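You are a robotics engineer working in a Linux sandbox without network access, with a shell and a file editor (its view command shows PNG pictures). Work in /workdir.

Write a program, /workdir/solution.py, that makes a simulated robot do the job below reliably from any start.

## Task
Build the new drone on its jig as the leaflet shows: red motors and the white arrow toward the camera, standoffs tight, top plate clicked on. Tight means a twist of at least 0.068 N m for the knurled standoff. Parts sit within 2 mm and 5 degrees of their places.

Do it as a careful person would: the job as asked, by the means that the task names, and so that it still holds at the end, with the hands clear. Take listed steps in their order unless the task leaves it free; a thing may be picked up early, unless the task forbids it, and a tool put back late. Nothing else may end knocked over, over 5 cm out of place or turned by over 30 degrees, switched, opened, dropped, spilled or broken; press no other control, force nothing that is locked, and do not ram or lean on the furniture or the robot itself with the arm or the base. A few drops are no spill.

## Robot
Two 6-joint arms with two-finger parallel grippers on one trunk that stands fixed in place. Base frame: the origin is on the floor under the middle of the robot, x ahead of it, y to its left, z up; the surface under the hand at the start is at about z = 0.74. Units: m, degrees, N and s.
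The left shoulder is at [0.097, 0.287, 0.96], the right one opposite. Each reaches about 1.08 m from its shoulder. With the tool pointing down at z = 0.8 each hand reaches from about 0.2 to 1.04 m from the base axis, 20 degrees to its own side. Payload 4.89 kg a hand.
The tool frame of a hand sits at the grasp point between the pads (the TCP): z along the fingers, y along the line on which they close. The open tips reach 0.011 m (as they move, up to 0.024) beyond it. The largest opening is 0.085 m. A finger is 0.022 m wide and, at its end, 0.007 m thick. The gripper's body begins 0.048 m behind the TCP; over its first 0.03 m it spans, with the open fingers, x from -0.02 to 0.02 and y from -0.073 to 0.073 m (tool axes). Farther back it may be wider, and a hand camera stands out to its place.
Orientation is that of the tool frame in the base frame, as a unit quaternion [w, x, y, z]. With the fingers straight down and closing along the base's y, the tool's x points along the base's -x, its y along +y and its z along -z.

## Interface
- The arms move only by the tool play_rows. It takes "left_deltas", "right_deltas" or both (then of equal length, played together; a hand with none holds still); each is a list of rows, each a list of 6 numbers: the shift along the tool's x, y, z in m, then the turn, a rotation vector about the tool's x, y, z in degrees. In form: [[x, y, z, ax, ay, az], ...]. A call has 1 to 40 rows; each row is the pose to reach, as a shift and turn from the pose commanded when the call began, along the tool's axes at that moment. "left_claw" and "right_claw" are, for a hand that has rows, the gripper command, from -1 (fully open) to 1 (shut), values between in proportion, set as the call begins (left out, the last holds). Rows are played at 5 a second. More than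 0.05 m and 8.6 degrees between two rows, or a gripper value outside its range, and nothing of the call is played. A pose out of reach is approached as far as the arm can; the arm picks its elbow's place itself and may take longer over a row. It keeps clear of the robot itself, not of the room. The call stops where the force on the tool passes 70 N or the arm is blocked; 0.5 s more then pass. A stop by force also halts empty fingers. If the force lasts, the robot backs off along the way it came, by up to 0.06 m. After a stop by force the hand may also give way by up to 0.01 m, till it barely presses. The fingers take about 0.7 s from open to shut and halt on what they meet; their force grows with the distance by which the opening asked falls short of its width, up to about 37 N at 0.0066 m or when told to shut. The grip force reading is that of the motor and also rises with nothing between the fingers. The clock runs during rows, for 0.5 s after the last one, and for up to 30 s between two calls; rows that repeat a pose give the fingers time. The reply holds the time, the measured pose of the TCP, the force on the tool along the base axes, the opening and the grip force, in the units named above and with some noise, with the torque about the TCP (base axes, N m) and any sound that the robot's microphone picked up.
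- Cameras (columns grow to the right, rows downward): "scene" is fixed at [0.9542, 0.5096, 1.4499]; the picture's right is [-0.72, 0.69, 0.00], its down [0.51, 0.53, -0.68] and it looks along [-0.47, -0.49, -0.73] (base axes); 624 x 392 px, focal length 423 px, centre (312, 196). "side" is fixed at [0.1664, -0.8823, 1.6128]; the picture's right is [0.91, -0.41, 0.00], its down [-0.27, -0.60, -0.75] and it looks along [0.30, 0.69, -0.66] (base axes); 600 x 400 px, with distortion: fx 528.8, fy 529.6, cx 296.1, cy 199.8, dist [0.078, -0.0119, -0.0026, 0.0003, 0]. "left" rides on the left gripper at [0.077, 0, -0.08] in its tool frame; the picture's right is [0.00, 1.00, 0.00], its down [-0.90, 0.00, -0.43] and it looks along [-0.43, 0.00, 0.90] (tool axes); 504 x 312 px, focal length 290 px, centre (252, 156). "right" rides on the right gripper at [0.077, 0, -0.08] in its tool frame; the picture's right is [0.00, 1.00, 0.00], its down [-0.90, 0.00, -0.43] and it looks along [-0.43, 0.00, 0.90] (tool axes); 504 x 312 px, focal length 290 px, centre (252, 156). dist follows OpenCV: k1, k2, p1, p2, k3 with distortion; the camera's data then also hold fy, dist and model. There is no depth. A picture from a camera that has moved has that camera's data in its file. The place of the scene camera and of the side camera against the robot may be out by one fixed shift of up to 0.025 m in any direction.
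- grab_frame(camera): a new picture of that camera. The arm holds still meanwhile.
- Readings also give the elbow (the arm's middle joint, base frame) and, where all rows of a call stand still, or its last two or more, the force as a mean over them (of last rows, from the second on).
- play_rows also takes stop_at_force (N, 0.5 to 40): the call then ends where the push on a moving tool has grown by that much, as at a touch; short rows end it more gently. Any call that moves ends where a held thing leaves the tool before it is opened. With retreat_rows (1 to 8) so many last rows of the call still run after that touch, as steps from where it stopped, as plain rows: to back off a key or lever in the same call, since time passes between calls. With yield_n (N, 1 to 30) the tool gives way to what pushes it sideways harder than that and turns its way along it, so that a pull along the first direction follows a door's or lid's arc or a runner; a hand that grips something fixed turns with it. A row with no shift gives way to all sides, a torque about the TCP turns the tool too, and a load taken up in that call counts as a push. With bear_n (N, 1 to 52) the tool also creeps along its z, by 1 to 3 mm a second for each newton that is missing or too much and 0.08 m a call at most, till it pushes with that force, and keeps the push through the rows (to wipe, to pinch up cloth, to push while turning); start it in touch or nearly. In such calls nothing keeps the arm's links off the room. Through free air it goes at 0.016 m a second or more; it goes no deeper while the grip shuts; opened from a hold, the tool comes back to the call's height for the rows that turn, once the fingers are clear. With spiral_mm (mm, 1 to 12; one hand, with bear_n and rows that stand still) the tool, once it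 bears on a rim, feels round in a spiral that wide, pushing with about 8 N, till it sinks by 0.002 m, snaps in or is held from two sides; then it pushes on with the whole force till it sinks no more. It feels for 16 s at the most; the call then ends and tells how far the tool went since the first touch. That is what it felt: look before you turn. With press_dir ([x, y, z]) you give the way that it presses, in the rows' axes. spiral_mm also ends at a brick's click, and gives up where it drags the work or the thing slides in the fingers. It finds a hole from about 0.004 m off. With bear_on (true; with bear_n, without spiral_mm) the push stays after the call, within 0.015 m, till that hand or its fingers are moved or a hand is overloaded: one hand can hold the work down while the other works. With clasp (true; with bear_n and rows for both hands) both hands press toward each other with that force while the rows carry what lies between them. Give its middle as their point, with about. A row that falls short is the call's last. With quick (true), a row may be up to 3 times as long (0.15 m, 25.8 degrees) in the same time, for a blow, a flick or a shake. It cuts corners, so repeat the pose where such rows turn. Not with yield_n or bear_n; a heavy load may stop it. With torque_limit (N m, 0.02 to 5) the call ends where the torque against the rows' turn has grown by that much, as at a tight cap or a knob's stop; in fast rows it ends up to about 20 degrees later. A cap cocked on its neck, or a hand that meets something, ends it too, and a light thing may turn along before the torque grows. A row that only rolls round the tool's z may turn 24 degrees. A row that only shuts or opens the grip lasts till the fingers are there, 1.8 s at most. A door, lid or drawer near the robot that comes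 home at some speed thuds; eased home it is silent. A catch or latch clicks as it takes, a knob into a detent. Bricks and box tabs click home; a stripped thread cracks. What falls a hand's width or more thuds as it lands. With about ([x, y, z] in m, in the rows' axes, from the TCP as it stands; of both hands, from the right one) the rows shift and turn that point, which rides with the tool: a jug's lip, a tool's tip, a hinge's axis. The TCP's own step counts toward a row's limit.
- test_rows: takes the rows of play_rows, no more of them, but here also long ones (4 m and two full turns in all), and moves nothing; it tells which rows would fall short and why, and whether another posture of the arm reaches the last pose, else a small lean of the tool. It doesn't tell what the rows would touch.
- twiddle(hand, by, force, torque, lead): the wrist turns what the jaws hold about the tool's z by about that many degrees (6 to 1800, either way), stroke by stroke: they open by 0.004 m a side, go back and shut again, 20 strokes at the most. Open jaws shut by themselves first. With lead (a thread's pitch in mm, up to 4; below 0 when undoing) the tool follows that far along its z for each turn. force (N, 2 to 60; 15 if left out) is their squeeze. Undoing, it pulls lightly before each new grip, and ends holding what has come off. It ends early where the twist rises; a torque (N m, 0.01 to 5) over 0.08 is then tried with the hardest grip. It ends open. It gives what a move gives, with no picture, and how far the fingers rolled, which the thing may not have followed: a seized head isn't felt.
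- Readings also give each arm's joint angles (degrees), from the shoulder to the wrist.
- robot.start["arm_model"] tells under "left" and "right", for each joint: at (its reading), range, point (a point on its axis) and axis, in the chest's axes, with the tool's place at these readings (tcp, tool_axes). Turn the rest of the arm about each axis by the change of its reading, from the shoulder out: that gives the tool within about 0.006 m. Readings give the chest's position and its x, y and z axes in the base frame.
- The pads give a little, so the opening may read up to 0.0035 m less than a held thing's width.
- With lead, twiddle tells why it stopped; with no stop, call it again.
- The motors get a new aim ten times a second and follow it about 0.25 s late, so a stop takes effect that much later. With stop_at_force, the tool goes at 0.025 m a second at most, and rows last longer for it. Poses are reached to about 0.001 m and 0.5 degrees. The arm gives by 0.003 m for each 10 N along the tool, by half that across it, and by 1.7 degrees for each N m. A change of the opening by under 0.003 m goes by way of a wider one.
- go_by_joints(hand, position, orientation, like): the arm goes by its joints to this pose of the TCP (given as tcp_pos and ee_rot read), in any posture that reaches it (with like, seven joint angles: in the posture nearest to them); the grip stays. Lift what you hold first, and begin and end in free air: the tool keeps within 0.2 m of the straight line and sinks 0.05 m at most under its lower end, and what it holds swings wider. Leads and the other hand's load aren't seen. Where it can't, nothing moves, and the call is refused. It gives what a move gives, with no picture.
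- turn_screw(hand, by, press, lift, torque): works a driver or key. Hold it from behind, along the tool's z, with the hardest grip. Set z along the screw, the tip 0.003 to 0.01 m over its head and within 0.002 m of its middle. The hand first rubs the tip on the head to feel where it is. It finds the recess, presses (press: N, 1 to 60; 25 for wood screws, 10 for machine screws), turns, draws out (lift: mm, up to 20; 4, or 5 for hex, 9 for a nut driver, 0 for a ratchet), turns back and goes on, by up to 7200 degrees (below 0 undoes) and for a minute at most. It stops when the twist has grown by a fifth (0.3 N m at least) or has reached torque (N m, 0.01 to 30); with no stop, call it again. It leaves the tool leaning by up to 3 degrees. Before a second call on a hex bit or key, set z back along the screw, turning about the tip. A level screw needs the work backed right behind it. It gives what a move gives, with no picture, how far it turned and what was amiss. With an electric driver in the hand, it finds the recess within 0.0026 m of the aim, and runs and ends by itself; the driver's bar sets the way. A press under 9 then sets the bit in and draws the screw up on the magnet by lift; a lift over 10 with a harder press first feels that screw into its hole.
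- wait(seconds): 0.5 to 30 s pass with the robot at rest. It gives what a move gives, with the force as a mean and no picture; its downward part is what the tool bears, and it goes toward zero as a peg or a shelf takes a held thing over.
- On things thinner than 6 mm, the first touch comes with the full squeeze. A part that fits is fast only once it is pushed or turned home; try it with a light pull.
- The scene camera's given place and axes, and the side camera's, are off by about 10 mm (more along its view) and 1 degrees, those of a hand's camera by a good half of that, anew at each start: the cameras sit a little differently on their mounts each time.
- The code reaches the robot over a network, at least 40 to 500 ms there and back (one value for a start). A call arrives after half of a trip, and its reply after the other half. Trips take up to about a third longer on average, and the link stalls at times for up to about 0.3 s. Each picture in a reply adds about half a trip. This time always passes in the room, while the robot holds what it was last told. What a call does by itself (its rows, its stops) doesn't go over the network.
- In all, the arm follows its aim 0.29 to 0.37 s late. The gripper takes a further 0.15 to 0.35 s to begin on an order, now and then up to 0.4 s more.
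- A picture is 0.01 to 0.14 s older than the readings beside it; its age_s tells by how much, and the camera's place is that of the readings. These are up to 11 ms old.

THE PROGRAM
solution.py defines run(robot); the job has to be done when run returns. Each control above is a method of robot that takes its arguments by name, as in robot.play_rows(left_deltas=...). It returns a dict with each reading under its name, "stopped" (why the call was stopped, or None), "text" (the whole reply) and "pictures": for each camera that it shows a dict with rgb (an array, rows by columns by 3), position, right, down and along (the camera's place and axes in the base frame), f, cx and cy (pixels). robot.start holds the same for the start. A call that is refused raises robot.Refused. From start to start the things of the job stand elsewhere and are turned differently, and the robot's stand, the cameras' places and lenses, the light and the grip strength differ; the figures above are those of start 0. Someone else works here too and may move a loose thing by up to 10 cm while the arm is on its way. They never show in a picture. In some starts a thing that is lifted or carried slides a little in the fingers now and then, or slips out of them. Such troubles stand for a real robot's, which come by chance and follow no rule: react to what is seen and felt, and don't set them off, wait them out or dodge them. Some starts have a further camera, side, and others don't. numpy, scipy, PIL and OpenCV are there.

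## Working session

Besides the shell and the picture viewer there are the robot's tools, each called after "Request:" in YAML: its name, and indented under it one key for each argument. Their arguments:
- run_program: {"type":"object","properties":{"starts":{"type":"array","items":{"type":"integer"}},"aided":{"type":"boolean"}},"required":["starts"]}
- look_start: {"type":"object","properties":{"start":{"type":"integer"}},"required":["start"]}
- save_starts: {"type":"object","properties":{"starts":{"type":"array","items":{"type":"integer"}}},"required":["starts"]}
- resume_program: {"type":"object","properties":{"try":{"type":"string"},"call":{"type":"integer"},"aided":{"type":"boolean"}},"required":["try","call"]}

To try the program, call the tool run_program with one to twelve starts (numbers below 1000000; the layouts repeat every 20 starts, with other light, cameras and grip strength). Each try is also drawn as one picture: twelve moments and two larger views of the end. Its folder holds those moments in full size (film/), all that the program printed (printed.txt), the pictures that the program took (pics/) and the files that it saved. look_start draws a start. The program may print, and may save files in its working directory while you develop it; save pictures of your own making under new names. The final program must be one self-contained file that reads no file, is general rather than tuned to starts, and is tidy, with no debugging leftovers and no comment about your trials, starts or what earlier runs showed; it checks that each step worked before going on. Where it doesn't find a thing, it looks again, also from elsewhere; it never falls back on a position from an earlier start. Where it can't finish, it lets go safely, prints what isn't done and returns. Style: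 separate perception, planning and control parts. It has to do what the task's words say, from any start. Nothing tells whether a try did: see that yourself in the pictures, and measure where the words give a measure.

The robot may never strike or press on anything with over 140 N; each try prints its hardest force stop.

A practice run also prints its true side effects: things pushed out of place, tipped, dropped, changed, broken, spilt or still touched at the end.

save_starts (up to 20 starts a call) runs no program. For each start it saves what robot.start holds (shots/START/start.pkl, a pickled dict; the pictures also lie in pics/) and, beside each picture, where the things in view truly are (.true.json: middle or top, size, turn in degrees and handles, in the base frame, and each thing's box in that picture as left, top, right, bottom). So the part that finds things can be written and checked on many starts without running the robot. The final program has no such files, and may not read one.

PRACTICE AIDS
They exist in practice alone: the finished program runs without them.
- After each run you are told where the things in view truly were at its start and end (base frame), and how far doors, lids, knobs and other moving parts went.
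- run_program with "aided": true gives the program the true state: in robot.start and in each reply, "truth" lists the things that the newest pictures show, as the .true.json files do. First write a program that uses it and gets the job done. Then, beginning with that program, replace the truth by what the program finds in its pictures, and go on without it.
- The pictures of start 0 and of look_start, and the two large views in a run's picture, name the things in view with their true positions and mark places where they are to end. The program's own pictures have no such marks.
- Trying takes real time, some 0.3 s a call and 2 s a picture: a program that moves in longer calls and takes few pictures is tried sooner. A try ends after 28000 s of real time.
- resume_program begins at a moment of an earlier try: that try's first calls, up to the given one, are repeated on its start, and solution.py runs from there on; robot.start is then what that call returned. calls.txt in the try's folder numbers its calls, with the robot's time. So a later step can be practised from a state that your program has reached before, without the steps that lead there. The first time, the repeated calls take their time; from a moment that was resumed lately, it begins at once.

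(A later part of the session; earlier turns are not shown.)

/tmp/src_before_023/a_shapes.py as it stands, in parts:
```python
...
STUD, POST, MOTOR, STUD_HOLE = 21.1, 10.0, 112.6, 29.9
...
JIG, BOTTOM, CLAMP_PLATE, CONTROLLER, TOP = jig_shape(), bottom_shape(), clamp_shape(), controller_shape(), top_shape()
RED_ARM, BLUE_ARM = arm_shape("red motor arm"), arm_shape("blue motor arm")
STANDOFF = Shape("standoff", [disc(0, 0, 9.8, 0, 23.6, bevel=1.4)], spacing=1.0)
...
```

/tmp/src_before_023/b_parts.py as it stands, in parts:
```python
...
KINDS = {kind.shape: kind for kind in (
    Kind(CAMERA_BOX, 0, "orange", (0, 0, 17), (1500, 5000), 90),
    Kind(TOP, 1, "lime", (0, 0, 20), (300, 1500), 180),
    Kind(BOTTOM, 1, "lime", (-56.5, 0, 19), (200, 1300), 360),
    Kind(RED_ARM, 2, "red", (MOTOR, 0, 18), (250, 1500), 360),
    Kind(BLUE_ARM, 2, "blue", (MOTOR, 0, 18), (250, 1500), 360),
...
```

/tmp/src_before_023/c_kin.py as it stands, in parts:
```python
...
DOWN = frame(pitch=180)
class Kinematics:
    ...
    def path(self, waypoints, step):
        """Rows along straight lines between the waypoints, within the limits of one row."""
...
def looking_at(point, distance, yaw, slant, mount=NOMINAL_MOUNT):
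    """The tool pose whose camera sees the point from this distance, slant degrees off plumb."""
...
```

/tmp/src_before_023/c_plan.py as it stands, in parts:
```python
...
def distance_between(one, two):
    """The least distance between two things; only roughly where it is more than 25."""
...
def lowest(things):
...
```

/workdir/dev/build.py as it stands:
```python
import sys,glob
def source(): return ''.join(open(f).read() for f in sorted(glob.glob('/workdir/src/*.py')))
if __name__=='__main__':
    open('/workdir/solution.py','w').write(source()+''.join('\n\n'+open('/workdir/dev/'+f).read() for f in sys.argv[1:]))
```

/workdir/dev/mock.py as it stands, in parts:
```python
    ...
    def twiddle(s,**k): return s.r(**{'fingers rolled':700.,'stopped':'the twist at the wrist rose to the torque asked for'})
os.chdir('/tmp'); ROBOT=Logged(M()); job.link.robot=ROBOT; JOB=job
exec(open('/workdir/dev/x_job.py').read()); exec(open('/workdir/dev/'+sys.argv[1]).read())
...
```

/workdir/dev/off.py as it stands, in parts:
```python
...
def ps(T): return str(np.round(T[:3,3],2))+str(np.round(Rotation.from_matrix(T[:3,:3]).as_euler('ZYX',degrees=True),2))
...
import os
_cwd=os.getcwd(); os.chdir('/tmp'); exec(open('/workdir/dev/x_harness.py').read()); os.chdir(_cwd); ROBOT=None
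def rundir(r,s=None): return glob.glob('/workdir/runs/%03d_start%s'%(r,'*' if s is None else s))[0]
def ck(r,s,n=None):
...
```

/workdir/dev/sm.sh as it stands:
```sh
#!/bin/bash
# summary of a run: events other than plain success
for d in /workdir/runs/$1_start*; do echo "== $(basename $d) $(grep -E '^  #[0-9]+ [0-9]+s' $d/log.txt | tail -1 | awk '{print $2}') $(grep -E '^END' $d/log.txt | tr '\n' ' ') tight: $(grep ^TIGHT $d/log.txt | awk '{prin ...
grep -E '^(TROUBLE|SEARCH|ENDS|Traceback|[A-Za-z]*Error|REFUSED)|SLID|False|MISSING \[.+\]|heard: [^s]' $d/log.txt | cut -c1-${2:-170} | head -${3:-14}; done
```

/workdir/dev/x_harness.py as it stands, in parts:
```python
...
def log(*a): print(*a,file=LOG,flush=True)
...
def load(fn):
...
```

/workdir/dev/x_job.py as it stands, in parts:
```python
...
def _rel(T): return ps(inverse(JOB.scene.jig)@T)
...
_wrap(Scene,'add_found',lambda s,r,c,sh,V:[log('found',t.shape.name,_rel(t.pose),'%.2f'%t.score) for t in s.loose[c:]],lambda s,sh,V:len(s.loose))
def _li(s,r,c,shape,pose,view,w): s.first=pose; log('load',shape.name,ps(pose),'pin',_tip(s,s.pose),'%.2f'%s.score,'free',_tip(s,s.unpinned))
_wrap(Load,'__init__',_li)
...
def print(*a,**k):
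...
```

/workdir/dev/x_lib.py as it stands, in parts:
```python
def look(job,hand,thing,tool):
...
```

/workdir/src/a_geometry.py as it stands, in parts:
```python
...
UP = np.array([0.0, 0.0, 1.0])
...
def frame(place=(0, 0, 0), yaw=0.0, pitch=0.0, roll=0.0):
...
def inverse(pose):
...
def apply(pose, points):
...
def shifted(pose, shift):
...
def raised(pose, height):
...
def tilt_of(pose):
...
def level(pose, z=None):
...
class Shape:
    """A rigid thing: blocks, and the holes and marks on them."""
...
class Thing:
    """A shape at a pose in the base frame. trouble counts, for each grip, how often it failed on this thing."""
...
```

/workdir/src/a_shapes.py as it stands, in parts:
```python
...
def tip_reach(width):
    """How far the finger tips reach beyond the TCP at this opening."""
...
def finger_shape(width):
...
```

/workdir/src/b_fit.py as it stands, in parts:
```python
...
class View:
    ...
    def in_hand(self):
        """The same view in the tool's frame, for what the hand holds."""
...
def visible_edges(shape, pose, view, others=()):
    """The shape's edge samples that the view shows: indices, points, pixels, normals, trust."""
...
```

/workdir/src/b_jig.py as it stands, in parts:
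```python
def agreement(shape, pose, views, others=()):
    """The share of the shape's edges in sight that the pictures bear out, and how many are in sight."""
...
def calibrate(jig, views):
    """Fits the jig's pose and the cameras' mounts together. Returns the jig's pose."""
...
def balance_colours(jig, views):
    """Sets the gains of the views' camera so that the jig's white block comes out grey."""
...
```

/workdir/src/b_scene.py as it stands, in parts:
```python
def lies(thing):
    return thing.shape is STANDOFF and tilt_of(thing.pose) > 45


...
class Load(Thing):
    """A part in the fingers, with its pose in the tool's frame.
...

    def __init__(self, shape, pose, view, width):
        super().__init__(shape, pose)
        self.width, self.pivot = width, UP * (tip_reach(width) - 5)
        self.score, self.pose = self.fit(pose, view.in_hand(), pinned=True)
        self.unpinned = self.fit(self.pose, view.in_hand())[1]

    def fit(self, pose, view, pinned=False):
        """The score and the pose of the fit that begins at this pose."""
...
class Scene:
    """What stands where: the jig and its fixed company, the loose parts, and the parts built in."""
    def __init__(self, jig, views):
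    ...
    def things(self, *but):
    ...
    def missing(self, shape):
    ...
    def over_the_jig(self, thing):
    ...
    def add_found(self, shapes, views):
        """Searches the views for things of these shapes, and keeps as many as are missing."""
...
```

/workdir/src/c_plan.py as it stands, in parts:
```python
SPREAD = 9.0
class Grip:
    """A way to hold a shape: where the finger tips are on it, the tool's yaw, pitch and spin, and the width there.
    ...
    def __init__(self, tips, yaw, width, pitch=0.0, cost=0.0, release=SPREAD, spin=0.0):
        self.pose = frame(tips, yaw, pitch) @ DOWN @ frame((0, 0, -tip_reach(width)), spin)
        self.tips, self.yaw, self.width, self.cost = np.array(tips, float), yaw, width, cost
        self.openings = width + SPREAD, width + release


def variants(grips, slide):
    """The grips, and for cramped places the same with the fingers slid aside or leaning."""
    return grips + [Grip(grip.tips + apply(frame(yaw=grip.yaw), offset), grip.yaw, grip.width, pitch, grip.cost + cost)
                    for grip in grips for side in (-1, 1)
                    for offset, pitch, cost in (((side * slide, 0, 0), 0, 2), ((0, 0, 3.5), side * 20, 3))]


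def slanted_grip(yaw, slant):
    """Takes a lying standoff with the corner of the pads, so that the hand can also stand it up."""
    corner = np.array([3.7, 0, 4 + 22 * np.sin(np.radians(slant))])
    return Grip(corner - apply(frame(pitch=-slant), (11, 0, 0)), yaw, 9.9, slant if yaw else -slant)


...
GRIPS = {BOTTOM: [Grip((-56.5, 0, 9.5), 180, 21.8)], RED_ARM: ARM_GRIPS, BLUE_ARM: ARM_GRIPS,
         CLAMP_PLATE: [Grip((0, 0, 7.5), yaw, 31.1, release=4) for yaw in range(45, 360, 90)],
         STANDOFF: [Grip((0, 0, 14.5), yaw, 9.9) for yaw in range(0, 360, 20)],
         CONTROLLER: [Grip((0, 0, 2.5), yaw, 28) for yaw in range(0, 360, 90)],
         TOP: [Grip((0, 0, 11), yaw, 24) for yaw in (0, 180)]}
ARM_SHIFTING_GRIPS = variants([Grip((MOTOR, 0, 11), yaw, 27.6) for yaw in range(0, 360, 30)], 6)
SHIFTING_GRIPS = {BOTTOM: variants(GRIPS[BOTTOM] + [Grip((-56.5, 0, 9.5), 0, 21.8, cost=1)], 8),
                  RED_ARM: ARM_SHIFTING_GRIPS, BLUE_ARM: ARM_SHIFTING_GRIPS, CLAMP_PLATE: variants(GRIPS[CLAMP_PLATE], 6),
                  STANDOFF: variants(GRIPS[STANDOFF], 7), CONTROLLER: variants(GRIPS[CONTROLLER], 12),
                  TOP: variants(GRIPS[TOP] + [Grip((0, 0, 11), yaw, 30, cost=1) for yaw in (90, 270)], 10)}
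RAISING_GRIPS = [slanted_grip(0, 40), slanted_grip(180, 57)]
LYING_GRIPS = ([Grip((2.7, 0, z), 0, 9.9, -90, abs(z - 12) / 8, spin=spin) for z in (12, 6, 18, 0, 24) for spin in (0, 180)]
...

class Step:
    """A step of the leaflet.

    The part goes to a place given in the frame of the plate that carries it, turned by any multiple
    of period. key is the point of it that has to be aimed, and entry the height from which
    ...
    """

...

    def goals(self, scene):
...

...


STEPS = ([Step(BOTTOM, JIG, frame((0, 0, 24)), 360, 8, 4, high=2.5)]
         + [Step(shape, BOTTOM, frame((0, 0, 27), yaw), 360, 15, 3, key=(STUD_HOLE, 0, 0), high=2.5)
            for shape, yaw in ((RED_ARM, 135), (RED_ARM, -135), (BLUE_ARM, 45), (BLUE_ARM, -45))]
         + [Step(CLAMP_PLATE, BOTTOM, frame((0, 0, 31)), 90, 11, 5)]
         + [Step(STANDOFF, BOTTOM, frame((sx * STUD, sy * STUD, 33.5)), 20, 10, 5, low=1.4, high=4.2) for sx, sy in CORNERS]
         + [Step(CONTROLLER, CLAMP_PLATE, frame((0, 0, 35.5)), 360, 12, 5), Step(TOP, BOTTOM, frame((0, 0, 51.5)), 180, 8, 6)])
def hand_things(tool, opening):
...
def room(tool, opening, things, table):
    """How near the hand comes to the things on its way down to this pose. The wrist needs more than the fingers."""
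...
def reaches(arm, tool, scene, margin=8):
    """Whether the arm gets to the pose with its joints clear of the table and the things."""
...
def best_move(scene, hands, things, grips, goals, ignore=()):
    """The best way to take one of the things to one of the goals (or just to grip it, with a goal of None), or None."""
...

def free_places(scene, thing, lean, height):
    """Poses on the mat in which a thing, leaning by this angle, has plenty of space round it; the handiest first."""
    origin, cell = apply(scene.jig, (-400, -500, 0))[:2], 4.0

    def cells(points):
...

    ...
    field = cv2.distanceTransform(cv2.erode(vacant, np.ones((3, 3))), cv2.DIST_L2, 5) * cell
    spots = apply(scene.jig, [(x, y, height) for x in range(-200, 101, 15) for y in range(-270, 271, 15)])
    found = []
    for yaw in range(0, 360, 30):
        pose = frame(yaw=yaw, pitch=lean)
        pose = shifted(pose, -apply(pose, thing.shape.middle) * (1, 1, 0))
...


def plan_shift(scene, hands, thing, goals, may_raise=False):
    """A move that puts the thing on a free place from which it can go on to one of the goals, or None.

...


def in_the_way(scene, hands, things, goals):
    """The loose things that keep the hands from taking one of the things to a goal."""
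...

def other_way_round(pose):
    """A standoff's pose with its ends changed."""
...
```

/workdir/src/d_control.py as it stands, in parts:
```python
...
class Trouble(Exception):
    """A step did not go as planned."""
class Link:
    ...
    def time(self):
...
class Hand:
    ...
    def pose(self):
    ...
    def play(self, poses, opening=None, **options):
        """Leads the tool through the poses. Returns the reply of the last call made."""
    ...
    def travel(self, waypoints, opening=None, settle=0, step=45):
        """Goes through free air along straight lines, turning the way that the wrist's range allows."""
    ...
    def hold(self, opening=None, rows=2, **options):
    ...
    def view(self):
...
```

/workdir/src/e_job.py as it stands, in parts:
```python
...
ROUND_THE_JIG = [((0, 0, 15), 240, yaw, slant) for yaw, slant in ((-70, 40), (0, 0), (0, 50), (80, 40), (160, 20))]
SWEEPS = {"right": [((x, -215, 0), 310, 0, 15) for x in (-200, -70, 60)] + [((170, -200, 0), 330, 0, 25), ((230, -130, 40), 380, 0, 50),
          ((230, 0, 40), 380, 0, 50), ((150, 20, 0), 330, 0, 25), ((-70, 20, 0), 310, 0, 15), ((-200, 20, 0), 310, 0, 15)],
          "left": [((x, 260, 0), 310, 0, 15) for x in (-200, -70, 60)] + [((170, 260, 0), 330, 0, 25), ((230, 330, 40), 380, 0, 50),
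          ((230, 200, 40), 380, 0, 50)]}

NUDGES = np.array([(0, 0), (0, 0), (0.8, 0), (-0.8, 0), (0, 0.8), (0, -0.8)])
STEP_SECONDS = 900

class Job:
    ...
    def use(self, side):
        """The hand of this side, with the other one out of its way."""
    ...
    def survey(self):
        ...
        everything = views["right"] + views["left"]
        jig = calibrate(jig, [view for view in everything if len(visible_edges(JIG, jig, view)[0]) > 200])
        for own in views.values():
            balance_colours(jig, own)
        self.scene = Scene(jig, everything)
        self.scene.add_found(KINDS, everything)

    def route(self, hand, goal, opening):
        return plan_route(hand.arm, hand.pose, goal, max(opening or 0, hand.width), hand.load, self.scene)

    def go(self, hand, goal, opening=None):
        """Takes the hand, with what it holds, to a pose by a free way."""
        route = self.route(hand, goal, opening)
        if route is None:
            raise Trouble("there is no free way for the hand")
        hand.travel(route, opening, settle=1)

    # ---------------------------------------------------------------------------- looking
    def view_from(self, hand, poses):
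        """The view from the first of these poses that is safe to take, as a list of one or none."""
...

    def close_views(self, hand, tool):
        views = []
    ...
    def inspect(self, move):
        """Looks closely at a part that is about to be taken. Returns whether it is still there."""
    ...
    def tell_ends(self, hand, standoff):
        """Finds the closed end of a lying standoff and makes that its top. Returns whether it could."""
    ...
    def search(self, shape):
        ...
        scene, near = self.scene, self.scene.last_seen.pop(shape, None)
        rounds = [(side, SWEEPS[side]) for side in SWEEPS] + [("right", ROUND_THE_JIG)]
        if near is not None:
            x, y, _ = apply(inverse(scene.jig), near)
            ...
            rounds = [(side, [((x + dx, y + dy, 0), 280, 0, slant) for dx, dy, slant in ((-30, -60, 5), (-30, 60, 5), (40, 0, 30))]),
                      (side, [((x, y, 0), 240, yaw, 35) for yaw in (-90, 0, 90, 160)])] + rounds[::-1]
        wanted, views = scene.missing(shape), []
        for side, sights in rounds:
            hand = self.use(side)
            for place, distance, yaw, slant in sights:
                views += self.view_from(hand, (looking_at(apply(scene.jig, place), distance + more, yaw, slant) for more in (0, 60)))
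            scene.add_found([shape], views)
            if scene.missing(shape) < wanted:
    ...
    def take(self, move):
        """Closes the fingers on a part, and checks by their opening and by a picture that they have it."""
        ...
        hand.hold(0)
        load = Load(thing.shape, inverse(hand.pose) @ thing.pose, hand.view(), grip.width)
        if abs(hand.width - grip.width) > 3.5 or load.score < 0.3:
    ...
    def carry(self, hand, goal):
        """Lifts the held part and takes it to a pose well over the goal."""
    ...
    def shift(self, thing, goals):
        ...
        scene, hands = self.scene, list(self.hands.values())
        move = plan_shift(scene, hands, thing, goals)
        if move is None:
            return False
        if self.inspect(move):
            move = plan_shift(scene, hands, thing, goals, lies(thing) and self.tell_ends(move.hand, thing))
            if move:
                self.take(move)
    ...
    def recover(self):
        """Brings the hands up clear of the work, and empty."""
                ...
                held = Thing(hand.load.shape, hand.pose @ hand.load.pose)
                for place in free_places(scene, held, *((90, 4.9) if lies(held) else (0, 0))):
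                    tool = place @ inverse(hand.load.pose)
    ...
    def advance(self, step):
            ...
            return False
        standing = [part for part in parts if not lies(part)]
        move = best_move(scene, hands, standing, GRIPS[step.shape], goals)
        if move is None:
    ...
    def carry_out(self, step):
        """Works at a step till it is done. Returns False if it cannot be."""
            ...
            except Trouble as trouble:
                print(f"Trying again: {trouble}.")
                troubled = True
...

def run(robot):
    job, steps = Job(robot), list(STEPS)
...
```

View /workdir/v/a.png

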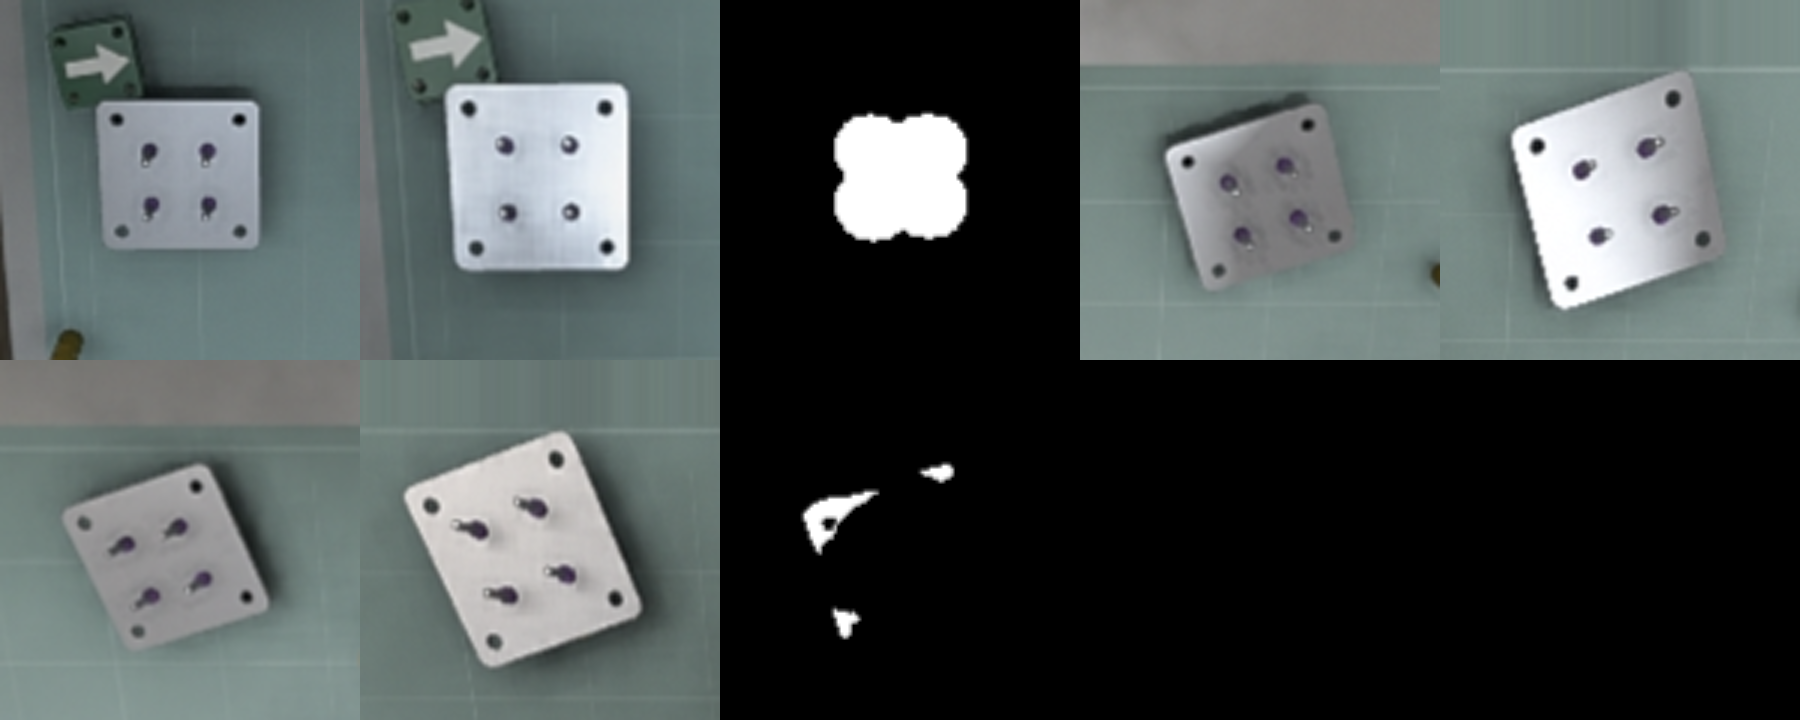

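```bash
cd /workdir; python3 - <<'E'
def sub(f,a,b,n=1):
    s=open('src/'+f).read(); assert s.count(a)>=1,(f,a); open('src/'+f,'w').write(s.replace(a,b) if n==0 else s.replace(a,b,n))
sub('c_plan.py','''ARM_SHIFTING_GRIPS = variants([Grip((MOTOR, 0, 11), yaw, 27.6) for yaw in range(0, 360, 30)], 6)
''','''ROLLING_GRIPS = [Grip((MOTOR, side * y, z), side * yaw, 27.6, pitch, cost) for side in (-1, 1)
                 for y, z, yaw, pitch, cost in ((-4, 16.5, 90, 55, 4), (-3, 14, -90, -35, 4.5), (2, 19, 90, 55, 6), (3, 18, -90, -35, 6))]
ARM_SHIFTING_GRIPS = variants([Grip((MOTOR, 0, 11), yaw, 27.6) for yaw in range(0, 360, 30)], 6) + ROLLING_GRIPS
''')
sub('e_job.py','''
NUDGES =''','''SLANTED_SWEEPS = {side: [((x, sign * y, 0), 300, -sign * 30, 20) for y in (130, 340) for x in (-220, -110, 0, 110)[::1 if y < 200 else -1]]
                  for side, sign in (("right", -1), ("left", 1))}

NUDGES =''')
sub('e_job.py','''        jig = calibrate(jig, [view for view in everything if len(visible_edges(JIG, jig, view)[0]) > 200])
        for own in views.values():
            balance_colours(jig, own)
        self.scene = Scene(jig, everything)
        self.scene.add_found(KINDS, everything)
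''','''        jig = calibrate(jig, [view for view in everything if len(visible_edges(JIG, jig, view)[0]) > 200])
        for side, own in views.items():
            if agreement(JIG, jig, own)[0] < 0.6:
                raise Trouble(f"the {side} camera's pictures do not fit the jig")
            balance_colours(jig, own)
        self.scene = Scene(jig, everything)
        self.scene.add_found(KINDS, everything)
        if any(self.scene.missing(step.shape) for step in STEPS):
            for side, sights in SLANTED_SWEEPS.items():
                everything += self.look(side, sights)
            self.scene.add_found(KINDS, everything)
''')
sub('e_job.py','''    def close_views(''','''    def look(self, side, sights):
        """The views of these sights that the hand can safely take."""
        hand, views = self.use(side), []
        for place, distance, yaw, slant in sights:
            views += self.view_from(hand, (looking_at(apply(self.scene.jig, place), distance + more, yaw, slant) for more in (0, 60)))
        return views

    def close_views(''')
sub('e_job.py','''        rounds = [(side, SWEEPS[side]) for side in SWEEPS] + [("right", ROUND_THE_JIG)]
''','''        rounds = [("right", ROUND_THE_JIG), *SWEEPS.items(), *SLANTED_SWEEPS.items()]
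''')
sub('e_job.py','''for yaw in (-90, 0, 90, 160)])] + rounds[::-1]''','''for yaw in (-90, 0, 90, 160)])] + rounds''')
sub('e_job.py','''            hand = self.use(side)
            for place, distance, yaw, slant in sights:
                views += self.view_from(hand, (looking_at(apply(scene.jig, place), distance + more, yaw, slant) for more in (0, 60)))
            scene.add_found''','''            views += self.look(side, sights)
            scene.add_found''')
sub('e_job.py','''        hand.travel(route, opening, settle=1)
''','''        hand.travel(route, opening, settle=1, step=25 if hand.load else 45)
''')
sub('e_job.py','''        standing = [part for part in parts if not lies(part)]
''','''        parts = [part for part in parts if scene.over_the_jig(part)] or parts
        standing = [part for part in parts if not lies(part)]
''')
E
cd dev; cat > t37.py <<'E'
from off import *
job=ck(22,67); sc=job.scene; hands=list(job.hands.values())
q=pickle.load(open('/tmp/q67.pkl','rb'))
for g in ROLLING_GRIPS:
    up=frame((500,-250,740)); res=[]
    for p in (up,shifted(frame(roll=90)@frame(),(500,-250,754.3)),shifted(frame(roll=-90),(500,-250,754.3))):
        f,w=hand_things(p@g.pose,g.openings[0]); res.append((round(180-tilt_of(p@g.pose)),round(lowest([f])-740),round(lowest([w])-740)))
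    f=Thing(finger_shape(28),g.pose); bar=Thing(Shape('b',[RED_ARM.blocks[0],RED_ARM.blocks[1],RED_ARM.blocks[4]],skin_spacing=1),np.eye(4))
    print(g.tips,g.yaw,res,'bar %.1f'%distance_between(f,bar))
sc.loose=[t for t in sc.loose if t.shape is not BLUE_ARM]; A=Thing(BLUE_ARM,q); B=Thing(BLUE_ARM,sc.jig@frame((121.1,26.6,0),-73.8)); sc.loose+=[A,B]
st=STEPS[3]; goals=st.goals(sc)
def show(m): return m and (m.hand.side,'AB'[m.thing is B],m.grip.tips,m.grip.yaw,m.goal is not None and ps(inverse(sc.jig)@m.goal))
t0=time.time(); print(show(best_move(sc,hands,[A,B],GRIPS[BLUE_ARM],goals)),['AB'[t is B] for t in in_the_way(sc,hands,[A,B],goals)])
print(show(plan_shift(sc,hands,A,goals)),show(plan_shift(sc,hands,B,goals)),time.time()-t0)
sc.loose.remove(B); print(show(plan_shift(sc,hands,A,goals)),time.time()-t0)
for g in ROLLING_GRIPS: print(round(room(q@g.pose,g.openings[0],sc.things(A),sc.table),1),[reaches(h.arm,q@g.pose,sc) for h in hands])
E
python3 t37.py
```

```text
[112.6   4.   16.5] -90 [(55, 8, 13), (145, -43, -307), (35, 5, 20)] bar 3.1
[112.6   3.   14. ] 90 [(35, 8, 24), (125, -34, -236), (55, 3, 8)] bar 3.3
[112.6  -2.   19. ] -90 [(55, 10, 15), (145, -49, -313), (35, 11, 26)] bar 5.9
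[112.6  -3.   18. ] 90 [(35, 12, 28), (125, -40, -242), (55, 9, 14)] bar 8.4
[112.6  -4.   16.5] 90 [(55, 8, 13), (35, 5, 20), (145, -43, -307)] bar 3.1
[112.6  -3.   14. ] -90 [(35, 8, 24), (55, 3, 8), (125, -34, -236)] bar 3.3
[112.6   2.   19. ] 90 [(55, 10, 15), (35, 11, 26), (145, -49, -313)] bar 5.9
[112.6   3.   18. ] -90 [(35, 12, 28), (55, 9, 14), (125, -40, -242)] bar 8.4
None ['A']
None None 6.193053722381592
None 8.67635464668274
-1.0 [False, False]
-1.0 [False, False]
-1.0 [False, False]
-1.0 [False, False]
-30.6 [False, False]
-1.0 [False, False]
-34.3 [False, False]
-1.0 [False, False]
```

```bash
cd /workdir; python3 - <<'E'
def sub(f,a,b,n=1):
    s=open('src/'+f).read(); assert s.count(a)>=1,(f,a); open('src/'+f,'w').write(s.replace(a,b) if n==0 else s.replace(a,b,n))
s=open('src/c_plan.py').read()
a=s.index('ROLLING_GRIPS = ['); b=s.index('SHIFTING_GRIPS = {BOTTOM')
s=s[:a]+'''ARM_SHIFTING_GRIPS = (variants([Grip((MOTOR, 0, 11), yaw, 27.6) for yaw in range(0, 360, 30)], 6)
                      + [Grip((x, 0, 0.8), yaw, 13, cost=cost) for x, cost in ((80, 6), (55, 8)) for yaw in (0, 180)])
'''+s[b:]
a=s.index('RAISING_GRIPS = [slanted'); b=s.index('class Step:')
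s=s[:a]+'''
# For standoffs and arms that lie on their side: grips to stand them up, and grips to shift them as they lie.
ARM_RAISING_GRIPS = [Grip((MOTOR, side * y, 18), side * yaw, 27.6, pitch, cost) for side in (-1, 1)
                     for y, yaw, pitch, cost in ((-3, 90, 58, 0), (-3, -90, -58, 0), (-5, 90, 76, 1))]
ARM_LYING_GRIPS = [Grip((x, side * y, z), 90 * side, width, 90, cost, spin=spin + turn) for side in (-1, 1) for turn in (0, 180)
                   for x, y, z, width, spin, cost in ((MOTOR, -5, 18, 27.6, 0, 0), (MOTOR, -6, 19.4, 38.9, 90, 1), (MOTOR + 15, -6, 12.5, 25, 90, 2),
                                                      (84, -5, 3.1, 6.3, 90, 2), (55, -4, 2.2, 4.4, 90, 4))]
RAISING_GRIPS = {STANDOFF: [slanted_grip(0, 40), slanted_grip(180, 57)], RED_ARM: ARM_RAISING_GRIPS, BLUE_ARM: ARM_RAISING_GRIPS}
LYING_GRIPS = {STANDOFF: [Grip((2.7, 0, z), 0, 9.9, -90, abs(z - 12) / 8, spin=spin) for z in (12, 6, 18, 0, 24) for spin in (0, 180)]
               + [Grip((2.7, y, 11.8), 0, 23.6, -90, 2 + abs(y) / 8, spin=spin) for y in (0, 7, -7) for spin in (90, -90)],
               RED_ARM: ARM_LYING_GRIPS, BLUE_ARM: ARM_LYING_GRIPS}


'''+s[b:]
a=s.index('def plan_shift('); b=s.index('def in_the_way(')
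s=s[:a]+'''def ways_to_shift(thing, may_raise):
    """Sets of grips, each with the pose over the table in which it lets the thing go. A slight lean rights itself."""
    if not lies(thing):
        return [(SHIFTING_GRIPS[thing.shape], frame())]
    if thing.shape is STANDOFF:
        raised_up, lying = frame(UP * 0.6, pitch=7), frame(UP * 4.9, pitch=90)
    else:
        side = np.sign(thing.pose[2, 1])
        raised_up, lying = frame(UP * 6.7, roll=28 * side), frame(UP * 14.4, pitch=-4, roll=90 * side) @ frame((-8, 0, 0))
        lying = frame(UP * 14.4, pitch=-4, roll=90 * side) @ frame((-MOTOR, 0, 0))
    return [(RAISING_GRIPS[thing.shape], raised_up)] * may_raise + [(LYING_GRIPS[thing.shape], lying)]


def plan_shift(scene, hands, thing, goals, may_raise):
    """A move that puts the thing on a free place from which it can go on to one of the goals, or None.

    A thing that lies on its side is stood up if it may and can be; else it is laid where that is easy.
    """
    for grips, rest in ways_to_shift(thing, may_raise):
        first = best_move(scene, hands, [thing], grips, [None])
        for place in free_places(scene, thing, rest) if first else ():
            move = best_move(scene, [first.hand], [thing], [first.grip], [place])
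            if tilt_of(place) > 45:
                poses = [place] + [other_way_round(place)] * (thing.shape is STANDOFF)
                onward = [(pose, RAISING_GRIPS[thing.shape], [None]) for pose in poses]
            else:
                onward = [(level(place, scene.table), GRIPS[thing.shape], goals)]
            if move and all(best_move(scene, hands, [Thing(thing.shape, pose)], *more, [thing]) for pose, *more in onward):
                return move
    return None


'''+s[b:]
s=s.replace('''frame(UP * 6.7, roll=28 * side), frame(UP * 14.4, pitch=-4, roll=90 * side) @ frame((-8, 0, 0))
        lying = frame(UP * 14.4, pitch=-4, roll=90 * side) @ frame((-MOTOR, 0, 0))
''','''frame(UP * 6.7, roll=28 * side), frame(UP * 6.6, pitch=-4, roll=90 * side)
''')
open('src/c_plan.py','w').write(s)
sub('c_plan.py','''def free_places(scene, thing, lean, height):
    """Poses on the mat in which a thing, leaning by this angle, has plenty of space round it; the handiest first."""''','''def free_places(scene, thing, rest):
    """Poses on the mat in which a thing, resting like this, has plenty of space round it; the handiest first."""''')
sub('c_plan.py','[(x, y, height) for x in range(-200, 101, 15)','[(x, y, 0) for x in range(-200, 101, 15)')
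sub('c_plan.py','pose = frame(yaw=yaw, pitch=lean)','pose = frame(yaw=yaw) @ rest')
sub('b_scene.py','return thing.shape is STANDOFF and tilt_of(thing.pose) > 45','return thing.shape in (STANDOFF, RED_ARM, BLUE_ARM) and tilt_of(thing.pose) > 45')
sub('e_job.py','''        move = plan_shift(scene, hands, thing, goals)
        if move is None:
            return False
        if self.inspect(move):
            move = plan_shift(scene, hands, thing, goals, lies(thing) and self.tell_ends(move.hand, thing))
''','''        ends_known = thing.shape is not STANDOFF
        move = plan_shift(scene, hands, thing, goals, ends_known)
        if move is None:
            return False
        if self.inspect(move):
            move = plan_shift(scene, hands, thing, goals, ends_known or (lies(thing) and self.tell_ends(move.hand, thing)))
''')
sub('e_job.py','''free_places(scene, held, *((90, 4.9) if lies(held) else (0, 0))):''','''free_places(scene, held, ways_to_shift(held, False)[0][1]) + [hand.load.origin]:''')
sub('b_scene.py','''    def __init__(self, shape, pose, view, width):
        super().__init__(shape, pose)
        self.width, self.pivot = width, UP * (tip_reach(width) - 5)
        self.score, self.pose = self.fit(pose, view.in_hand(), pinned=True)''','''    def __init__(self, shape, origin, view, width):
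        super().__init__(shape, inverse(view.tool) @ origin)
        self.origin, self.width, self.pivot = origin, width, UP * (tip_reach(width) - 5)
        self.score, self.pose = self.fit(self.pose, view.in_hand(), pinned=True)''')
sub('e_job.py','Load(thing.shape, inverse(hand.pose) @ thing.pose, hand.view(), grip.width)','Load(thing.shape, thing.pose, hand.view(), grip.width)')
s=open('dev/x_harness.py').read(); s=s.replace("def _li(s,r,c,shape,pose,view,w): s.first=pose;","def _li(s,r,c,shape,pose,view,w): s.first=pose=inverse(view.tool)@pose;"); open('dev/x_harness.py','w').write(s)
E
cd dev; cat > t37.py <<'E'
from off import *
job=ck(22,67); sc=job.scene; hands=list(job.hands.values())
q=pickle.load(open('/tmp/q67.pkl','rb'))
A=Thing(BLUE_ARM,q); W=ways_to_shift(A,True)
for g in ARM_RAISING_GRIPS[3:]+ARM_LYING_GRIPS[10:15]:
    res=[]
    for _,rest in W:
        p=shifted(rest,(500,-250,740)); f,w=hand_things(p@g.pose,g.openings[0]); res.append((round(180-tilt_of(p@g.pose)),round(lowest([f])-740),round(lowest([w])-740),round(lowest([Thing(BLUE_ARM,p)])-740,1)))
    f=Thing(finger_shape(round(g.openings[0])),g.pose)
    print(g.tips,g.yaw,res,'open %.1f'%distance_between(f,Thing(Shape('b',RED_ARM.blocks,skin_spacing=1),np.eye(4))))
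sc.loose=[t for t in sc.loose if t.shape is not BLUE_ARM]; B=Thing(BLUE_ARM,sc.jig@frame((121.1,26.6,0),-73.8)); sc.loose+=[A,B]
st=STEPS[3]; goals=st.goals(sc)
def show(m): return m and (m.hand.side,'AB'[m.thing is B],m.grip.tips,m.grip.yaw,m.grip.width,m.goal is not None and ps(inverse(sc.jig)@m.goal))
t0=time.time(); print(show(best_move(sc,hands,[A,B],GRIPS[BLUE_ARM],goals)),['AB'[t is B] for t in in_the_way(sc,hands,[A,B],goals)])
m=plan_shift(sc,hands,A,goals,True); print(show(m),show(plan_shift(sc,hands,B,goals,True)),time.time()-t0)
for g in ARM_LYING_GRIPS[10:]: print(round(room(q@g.pose,g.openings[0],sc.things(A),sc.table),1),[reaches(h.arm,q@g.pose,sc) for h in hands],end='')
if m: A.pose=m.goal; print(show(plan_shift(sc,hands,A,goals,True)),time.time()-t0)
E
python3 t37.py
```

```text
[112.6  -3.   18. ] 90 [(30, 16, 61, np.float64(-0.0)), (32, 5, 26, np.float64(0.1))] open 4.7
[112.6  -3.   18. ] -90 [(30, 16, 43, np.float64(-0.0)), (32, 5, 46, np.float64(0.1))] open 4.7
[112.6  -5.   18. ] 90 [(48, 13, 29, np.float64(-0.0)), (15, 6, 65, np.float64(0.1))] open 3.1
[112.6  -5.   18. ] 90 [(62, 11, 4, np.float64(-0.0)), (4, 9, 76, np.float64(0.1))] open 2.6
[112.6  -6.   19.4] 90 [(62, -10, -10, np.float64(-0.0)), (4, 9, 78, np.float64(0.1))] open 4.5
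[127.6  -6.   12.5] 90 [(62, -10, -16, np.float64(-0.0)), (4, 9, 80, np.float64(0.1))] open 1.6
[84.  -5.   3.1] 90 [(62, -10, -23, np.float64(-0.0)), (4, 7, 78, np.float64(0.1))] open 3.8
[55.  -4.   2.2] 90 [(62, -9, -24, np.float64(-0.0)), (4, 6, 77, np.float64(0.1))] open 3.6
None ['A']
None ('right', 'B', array([55. ,  0. ,  0.8]), 0, 13, '[  66.21 -136.42    0.  ][-60.02   0.     0.  ]') 4.985845565795898
-10.3 [True, True]0.8 [True, True]-5.5 [True, True]-10.2 [True, True]-18.2 [True, False]-10.3 [True, True]0.8 [True, True]-5.5 [True, True]-10.2 [True, True]-1.1 [True, False]
```

```bash
cd /workdir; python3 - <<'E'
s=open('src/c_plan.py').read()
a=s.index('        self.pose = frame(tips, yaw, pitch)'); b=s.index('def slanted_grip(')
s=s[:a]+'''        self.pose = frame(tips, yaw, pitch) @ DOWN @ frame((0, 0, -tip_reach(width)), spin)
        self.width, self.cost, self.openings = width, cost, (width + SPREAD, width + release)

    def changed(self, change, cost):
        """The same grip with the finger tips moved and turned in the tool's frame."""
        grip, tips = copy.copy(self), frame(UP * tip_reach(self.width))
        grip.pose, grip.cost = self.pose @ tips @ change @ inverse(tips), self.cost + cost
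        return grip


def variants(grips, slide):
    """The grips, and for cramped places the same with the fingers slid aside or leaning."""
    return grips + [grip.changed(change, cost) for grip in grips for side in (-1, 1)
                    for change, cost in ((frame((side * slide, 0, 0)), 2), (frame(-UP * 3.5, pitch=side * 20), 3))]


'''+s[b:]
a=s.index('ARM_LYING_GRIPS = ['); b=s.index('RAISING_GRIPS = {')
s=s[:a]+'''ARM_LYING_GRIPS = variants([Grip((x, side * -7, z), side * 90, width, 90, cost, spin=spin) for side in (-1, 1) for spin in (90, -90)
                            for x, z, width, cost in ((MOTOR, 19.4, 38.9, 1), (77, 3.1, 6.3, 2), (50, 2.2, 4.4, 4))], 7)
ARM_LYING_GRIPS += [Grip((MOTOR, side * -5, 18), side * 90, 27.6, 90, spin=spin) for side in (-1, 1) for spin in (0, 180)]
'''+s[b:]
s=s.replace('for x, cost in ((80, 6), (55, 8)) for yaw','for x, cost in ((83, 6), (55, 8)) for yaw')
open('src/c_plan.py','w').write(s)
E
cd dev; cat > t37.py <<'E'
from off import *
job=ck(22,67); sc=job.scene; hands=list(job.hands.values())
q=pickle.load(open('/tmp/q67.pkl','rb'))
A=Thing(BLUE_ARM,q)
for name,D in (('shift',SHIFTING_GRIPS),('lying',LYING_GRIPS),('raise',RAISING_GRIPS)):
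  for sh,G in D.items():
    fine=Thing(Shape('b',sh.blocks,skin_spacing=2),np.eye(4)); d=np.array([distance_between(Thing(finger_shape(round(g.openings[0])),g.pose),fine) for g in G]); print(name,sh.name,len(G),'self clearance min %.1f'%d.min(),(d<1).sum())
sc.loose=[t for t in sc.loose if t.shape is not BLUE_ARM]; B=Thing(BLUE_ARM,sc.jig@frame((121.1,26.6,0),-73.8)); sc.loose+=[A,B]
st=STEPS[3]; goals=st.goals(sc)
def show(m): return m and (m.hand.side,'AB'[m.thing is B],ps(m.grip.pose),m.grip.width,round(room(m.thing.pose@m.grip.pose,m.grip.openings[0],sc.things(m.thing),sc.table),1),m.goal is not None and ps(inverse(sc.jig)@m.goal))
t0=time.time(); m=plan_shift(sc,hands,A,goals,True); print(show(m),time.time()-t0)
if m: A.pose=m.goal; print(show(plan_shift(sc,hands,A,goals,True)),time.time()-t0)
E
python3 t37.py
```

```text
shift bottom plate 10 self clearance min 4.8 0
shift red motor arm 64 self clearance min 4.5 0
shift blue motor arm 64 self clearance min 4.5 0
shift clamp plate 20 self clearance min 4.4 0
shift standoff 90 self clearance min 4.6 0
shift flight controller 20 self clearance min 4.6 0
shift top plate 20 self clearance min 2.4 0
lying standoff 16 self clearance min 4.7 0
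lying red motor arm 64 self clearance min 2.5 0
lying blue motor arm 64 self clearance min 2.5 0
raise standoff 2 self clearance min 4.6 0
raise red motor arm 6 self clearance min 3.1 0
raise blue motor arm 6 self clearance min 3.1 0
('right', 'A', '[104.79  17.95  19.4 ][20. -0. 90.]', 38.9, np.float64(2.3), '[ 116.86 -263.15    6.6 ][119.98  -4.    90.  ]') 3.5539987087249756
('right', 'A', '[112.6   18.22  23.79][ -90.  -76. -180.]', 27.6, np.float64(14.9), '[ 125.88 -258.14    6.7 ][119.98   0.    28.  ]') 4.312759876251221
```

```bash
cd /workdir; python3 - <<'E'
s=open('src/e_job.py').read(); a=s.index('def run(robot):')
s=s[:a]+'''def attempt(action, tries=3):
    """Repeats an action till it goes through. Returns whether it did."""
    for _ in range(tries):
        try:
            action()
            return True
        except Trouble as trouble:
            print(f"Trouble: {trouble}.")
    return False


def run(robot):
    job, steps = Job(robot), list(STEPS)
    if attempt(job.survey):
        while steps and job.carry_out(steps[0]):
            steps.pop(0)
    attempt(job.finish)
    print("Not built in: " + ", ".join(step.shape.name for step in steps) if steps else "The drone is built.")
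'''
s=s.replace('print(f"Trying again: {trouble}.")','print(f"Trouble: {trouble}.")')
open('src/e_job.py','w').write(s)
E
cat > dev/x_drop.py <<'E'
# practice of the recovery: the hand lets go at random moments of a carry
_RNG=np.random.default_rng(int(os.getcwd().split('_start')[-1]) if '_start' in os.getcwd() else 1); _DROPS=[0]
_go=Job.go
def _go_drop(s,hand,goal,opening=None):
    if hand.load and _DROPS[0]<DROP_MAX and _RNG.random()<DROP_P.get(hand.load.shape,0.3):
        route=s.route(hand,goal,opening)
        if route:
            _DROPS[0]+=1; poses=hand.arm.path([hand.pose]+route,25); poses+=poses[-1:]*3; k=int(_RNG.integers(1,len(poses)-2))
            hand.play(poses[:k]); hand.play(poses[k:k+3],hand.width+25); hand.hold(0)
            log('FORCED DROP',hand.load.shape.name,k,len(poses),_rel(hand.pose@hand.load.pose)); raise Trouble('forced drop')
    return _go(s,hand,goal,opening)
Job.go=_go_drop
DROP_MAX,DROP_P=4,{STANDOFF:0.1,CONTROLLER:0.4,TOP:0.4}
E
cat > dev/x_m2.py <<'E'
exec(open('/workdir/dev/x_drop.py').read()); DROP_P={s:1 for s in KINDS}
def extra(job):
    h=job.hands['right']; t=[t for t in job.scene.loose if t.shape is RED_ARM][0]; g=GRIPS[RED_ARM][0]
    job.go(h,raised(t.pose@g.pose,40)); h.load=Load(RED_ARM,raised(t.pose,40),h.view(),27.6); job.scene.loose.remove(t)
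    try: job.carry(h,STEPS[1].goals(job.scene)[0])
    except Trouble: pass
    job.link.robot.robot.start['right_width']=0.027; job.link.readings['right_width']=0.027
    try: job.recover()
    except Trouble: pass
    job.look('left',SLANTED_SWEEPS['left']); job.look('right',SLANTED_SWEEPS['right'])
E
sed -i 's/>2600/>3200/' dev/x_harness.py; cd dev; ls ../runs/022_start60/ck_* | head -3; python3 mock.py x_m2.py 22 60 $(ls ../runs/022_start60/ | grep ck_ | cut -d_ -f2 | sort -n | sed -n 2p); grep -c grab /tmp/log.txt; python3 t28.py 2>&1 | tail -12
```

```text
../runs/022_start60/ck_122_212.7.pkl
../runs/022_start60/ck_165_279.7.pkl
../runs/022_start60/ck_198_330.3.pkl
1
60 0 22/23 8s r 0.0 0.82 l 0.0 0.81 jig 0.0 | 60 18 20/21 7s r 0.1 0.83 l 0.1 0.81 jig 0.0 | 60 26 12/21 8s r 0.1 0.82 l 0.5 0.83 jig 0.1
61 0 22/22 5s r 0.0 0.79 l 0.0 0.77 jig 0.0 | 61 18 21/23 7s r 0.0 0.79 l 0.1 0.75 jig 0.0 | 61 26 nojig
62 0 22/22 6s r 0.2 0.80 l 16.8 0.79 jig 0.2 | 62 18 20/20 5s r 0.2 0.79 l 16.8 0.81 jig 0.2 | 62 26 12/17 7s r 0.2 0.79 l 16.5 0.80 jig 0.2
63 0 21/21 7s r 0.0 0.79 l 0.0 0.79 jig 0.0 | 63 18 21/22 5s r 0.0 0.79 l 0.1 0.80 jig 0.0 | 63 26 18/21 6s r 0.1 0.79 l 0.4 0.80 jig 0.1
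64 0 22/22 6s r 0.0 0.81 l 0.0 0.82 jig 0.0 | 64 18 21/23 8s r 0.0 0.81 l 0.2 0.81 jig 0.0 | 64 26 16/21 8s r 0.1 0.81 l 0.4 0.81 jig 0.0
65 0 20/20 6s r 0.0 0.77 l 0.0 0.81 jig 0.0 | 65 18 20/22 7s r 0.0 0.77 l 0.0 0.81 jig 0.0 | 65 26 20/21 6s r 0.0 0.77 l 0.0 0.81 jig 0.0
66 0 21/21 5s r 0.0 0.79 l 0.0 0.78 jig 0.0 | 66 18 20/21 6s r 0.0 0.78 l 0.1 0.78 jig 0.0 | 66 26 18/23 7s r 0.0 0.79 l 0.1 0.78 jig 0.0
67 0 22/22 6s r 0.0 0.74 l 0.0 0.79 jig 0.0 | 67 18 21/22 6s r 0.1 0.73 l 0.0 0.79 jig 0.0 | 67 26 14/22 10s r 0.1 0.72 l 0.2 0.79 jig 0.0
68 0 22/22 5s r 0.0 0.81 l 0.0 0.78 jig 0.0 | 68 18 17/21 7s r 0.1 0.82 l 0.4 0.79 jig 0.1 | 68 26 19/22 7s r 0.0 0.81 l 0.0 0.78 jig 0.0
69 0 22/22 7s r 0.0 0.81 l 0.0 0.77 jig 0.0 | 69 18 21/22 6s r 0.1 0.81 l 0.0 0.77 jig 0.0 | 69 26 18/21 8s r 0.1 0.81 l 0.1 0.77 jig 0.0
70 0 22/22 5s r 0.0 0.81 l 0.0 0.84 jig 0.0 | 70 18 21/21 5s r 0.0 0.81 l 0.3 0.84 jig 0.0 | 70 26 17/22 8s r 0.0 0.81 l 0.0 0.84 jig 0.0
71 0 22/22 5s r 0.0 0.79 l 0.0 0.82 jig 0.0 | 71 18 19/21 6s r 0.1 0.79 l 0.3 0.83 jig 0.1 | 71 26 11/21 9s r 0.1 0.79 l 27.7 0.17 jig 0.1Traceback (most recent call last):
  File "/workdir/dev/mock.py", line 20, in <module>
    extra(job)
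    ~~~~~^^^^^
  File "<string>", line 4, in extra
  File "<string>", line 58, in _saved_view
AttributeError: 'NoneType' object has no attribute 'n'
```

```bash
cd /workdir/dev; sed -i 's/job.link.robot=ROBOT; JOB=job/job.link.robot=ROBOT; JOB=job; import off; off.ROBOT,off.JOB=ROBOT,job/' mock.py; sed -i "s/^def extra(job):/_rel=off._rel\ndef extra(job):/" x_m2.py; python3 mock.py x_m2.py 22 60 122; grep -c grab /tmp/log.txt; cd ..; python3 dev/build.py x_harness.py x_job.py x_drop.py; python3 -c "
import os; os.chdir('/tmp'); exec(open('/workdir/solution.py').read()); import builtins; builtins.print('ok')"
```

```text
0
ok
Traceback (most recent call last):
  File "/workdir/dev/mock.py", line 19, in <module>
    exec(open('/workdir/dev/x_job.py').read()); exec(open('/workdir/dev/'+sys.argv[1]).read())
                                                ~~~~^^^^^^^^^^^^^^^^^^^^^^^^^^^^^^^^^^^^^^^^^^
  File "<string>", line 2, in <module>
AttributeError: module 'off' has no attribute '_rel'
```

```bash
cd /workdir/dev; sed -i "s/^_rel=off._rel//" x_m2.py; sed -i "s/^exec(open('\/workdir\/dev\/x_job.py').read()); exec(open('\/workdir\/dev\/'+sys.argv\[1\]).read())/exec(open('\/workdir\/dev\/x_job.py').read(),off.__dict__); exec(open('\/workdir\/dev\/'+sys.argv[1]).read(),off.__dict__); extra=off.extra/" mock.py; python3 mock.py x_m2.py 22 60 122; grep -c grab /tmp/log.txt
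```

```text
load red motor arm [ 637.37 -232.01  780.33][101.33  -0.18   0.18] pin [-260.7  567.7  777.3 -141.1  111.8    0.4] 0.12 free [-274.3  568.   771.1 -140.5  111.4   -1. ]
FORCED DROP red motor arm 9 14 [ 0.22  0.36 72.  ][134.87   0.    -0.  ]
TROUBLE forced drop
RECOVER
FORCED DROP red motor arm 6 9 [ 17.63 164.95  45.  ][179.96   0.     0.  ]
TROUBLE forced drop
46
17
```

```bash
cd /workdir; grep -n "def _li" dev/x_harness.py; grep -n "class Load" -A14 src/b_scene.py | tail -7; sed -n 1,8p /tmp/log.txt | cut -c1-150
```

```text
25-        super().__init__(shape, inverse(view.tool) @ origin)
26-        self.origin, self.width, self.pivot = origin, width, UP * (tip_reach(width) - 5)
27-        self.score, self.pose = self.fit(self.pose, view.in_hand(), pinned=True)
28-        self.unpinned = self.fit(self.pose, view.in_hand())[1]
29-
30-    def fit(self, pose, view, pinned=False):
31-        """The score and the pose of the fit that begins at this pose."""
  #1 213s r rows14  [ 616.3 -126.6  812.6] F [-0.5, 0.5, 0.4] w85.2 g0  ok 
  #2 grab_frame right
load red motor arm [ 637.37 -232.01  780.33][101.33  -0.18   0.18] pin [-260.7  567.7  777.3 -141.1  111.8    0.4] 0.12 free [-274.3  568.   771.1 -14
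  #3 213s r rows4  [ 616.3 -126.6  847.6] F [-0.5, 0.5, 0.4] w85.2 g0  ok 
  #4 213s r rows9  [574.2  54.  858.9] F [-0.5, 0.5, 0.4] w85.2 g0  ok 
  #5 213s r rows3 {'claw': -1.0} [568.9  76.5 843.9] F [-0.5, 0.5, 0.4] w85.2 g0  ok 
  #6 213s r rows2 {'claw': 1.0} [568.9  76.5 843.9] F [-0.5, 0.5, 0.4] w85.2 g0  ok 
FORCED DROP red motor arm 9 14 [ 0.22  0.36 72.  ][134.87   0.    -0.  ]
```

```bash
cd /workdir; sed -i 's/def _li(s,r,c,shape,pose,view,w): s.first=pose;/def _li(s,r,c,shape,pose,view,w): s.first=pose=inverse(view.tool)@pose;/' dev/x_job.py; grep -c "inverse(view.tool)" dev/x_job.py; sed -i "s/|SLID|False|/|SLID|^[a-zA-QS-Z].*False|^FORCED|/" dev/sm.sh; python3 dev/build.py x_harness.py x_job.py x_drop.py; (cd dev; python3 mock.py x_m2.py 22 60 122 | head -2)
```

```text
1
load red motor arm [107.6    0.    31.93][-180.    0. -180.] pin [ 0.9 -0.9 -0.  -0.  -0.   1.9] 0.12 free [ 2.  -0.7 -1.  -0.  -1.1  1.9]
FORCED DROP red motor arm 9 14 [ 0.22  0.36 72.  ][134.87   0.    -0.  ]grep: write error: Broken pipe
```

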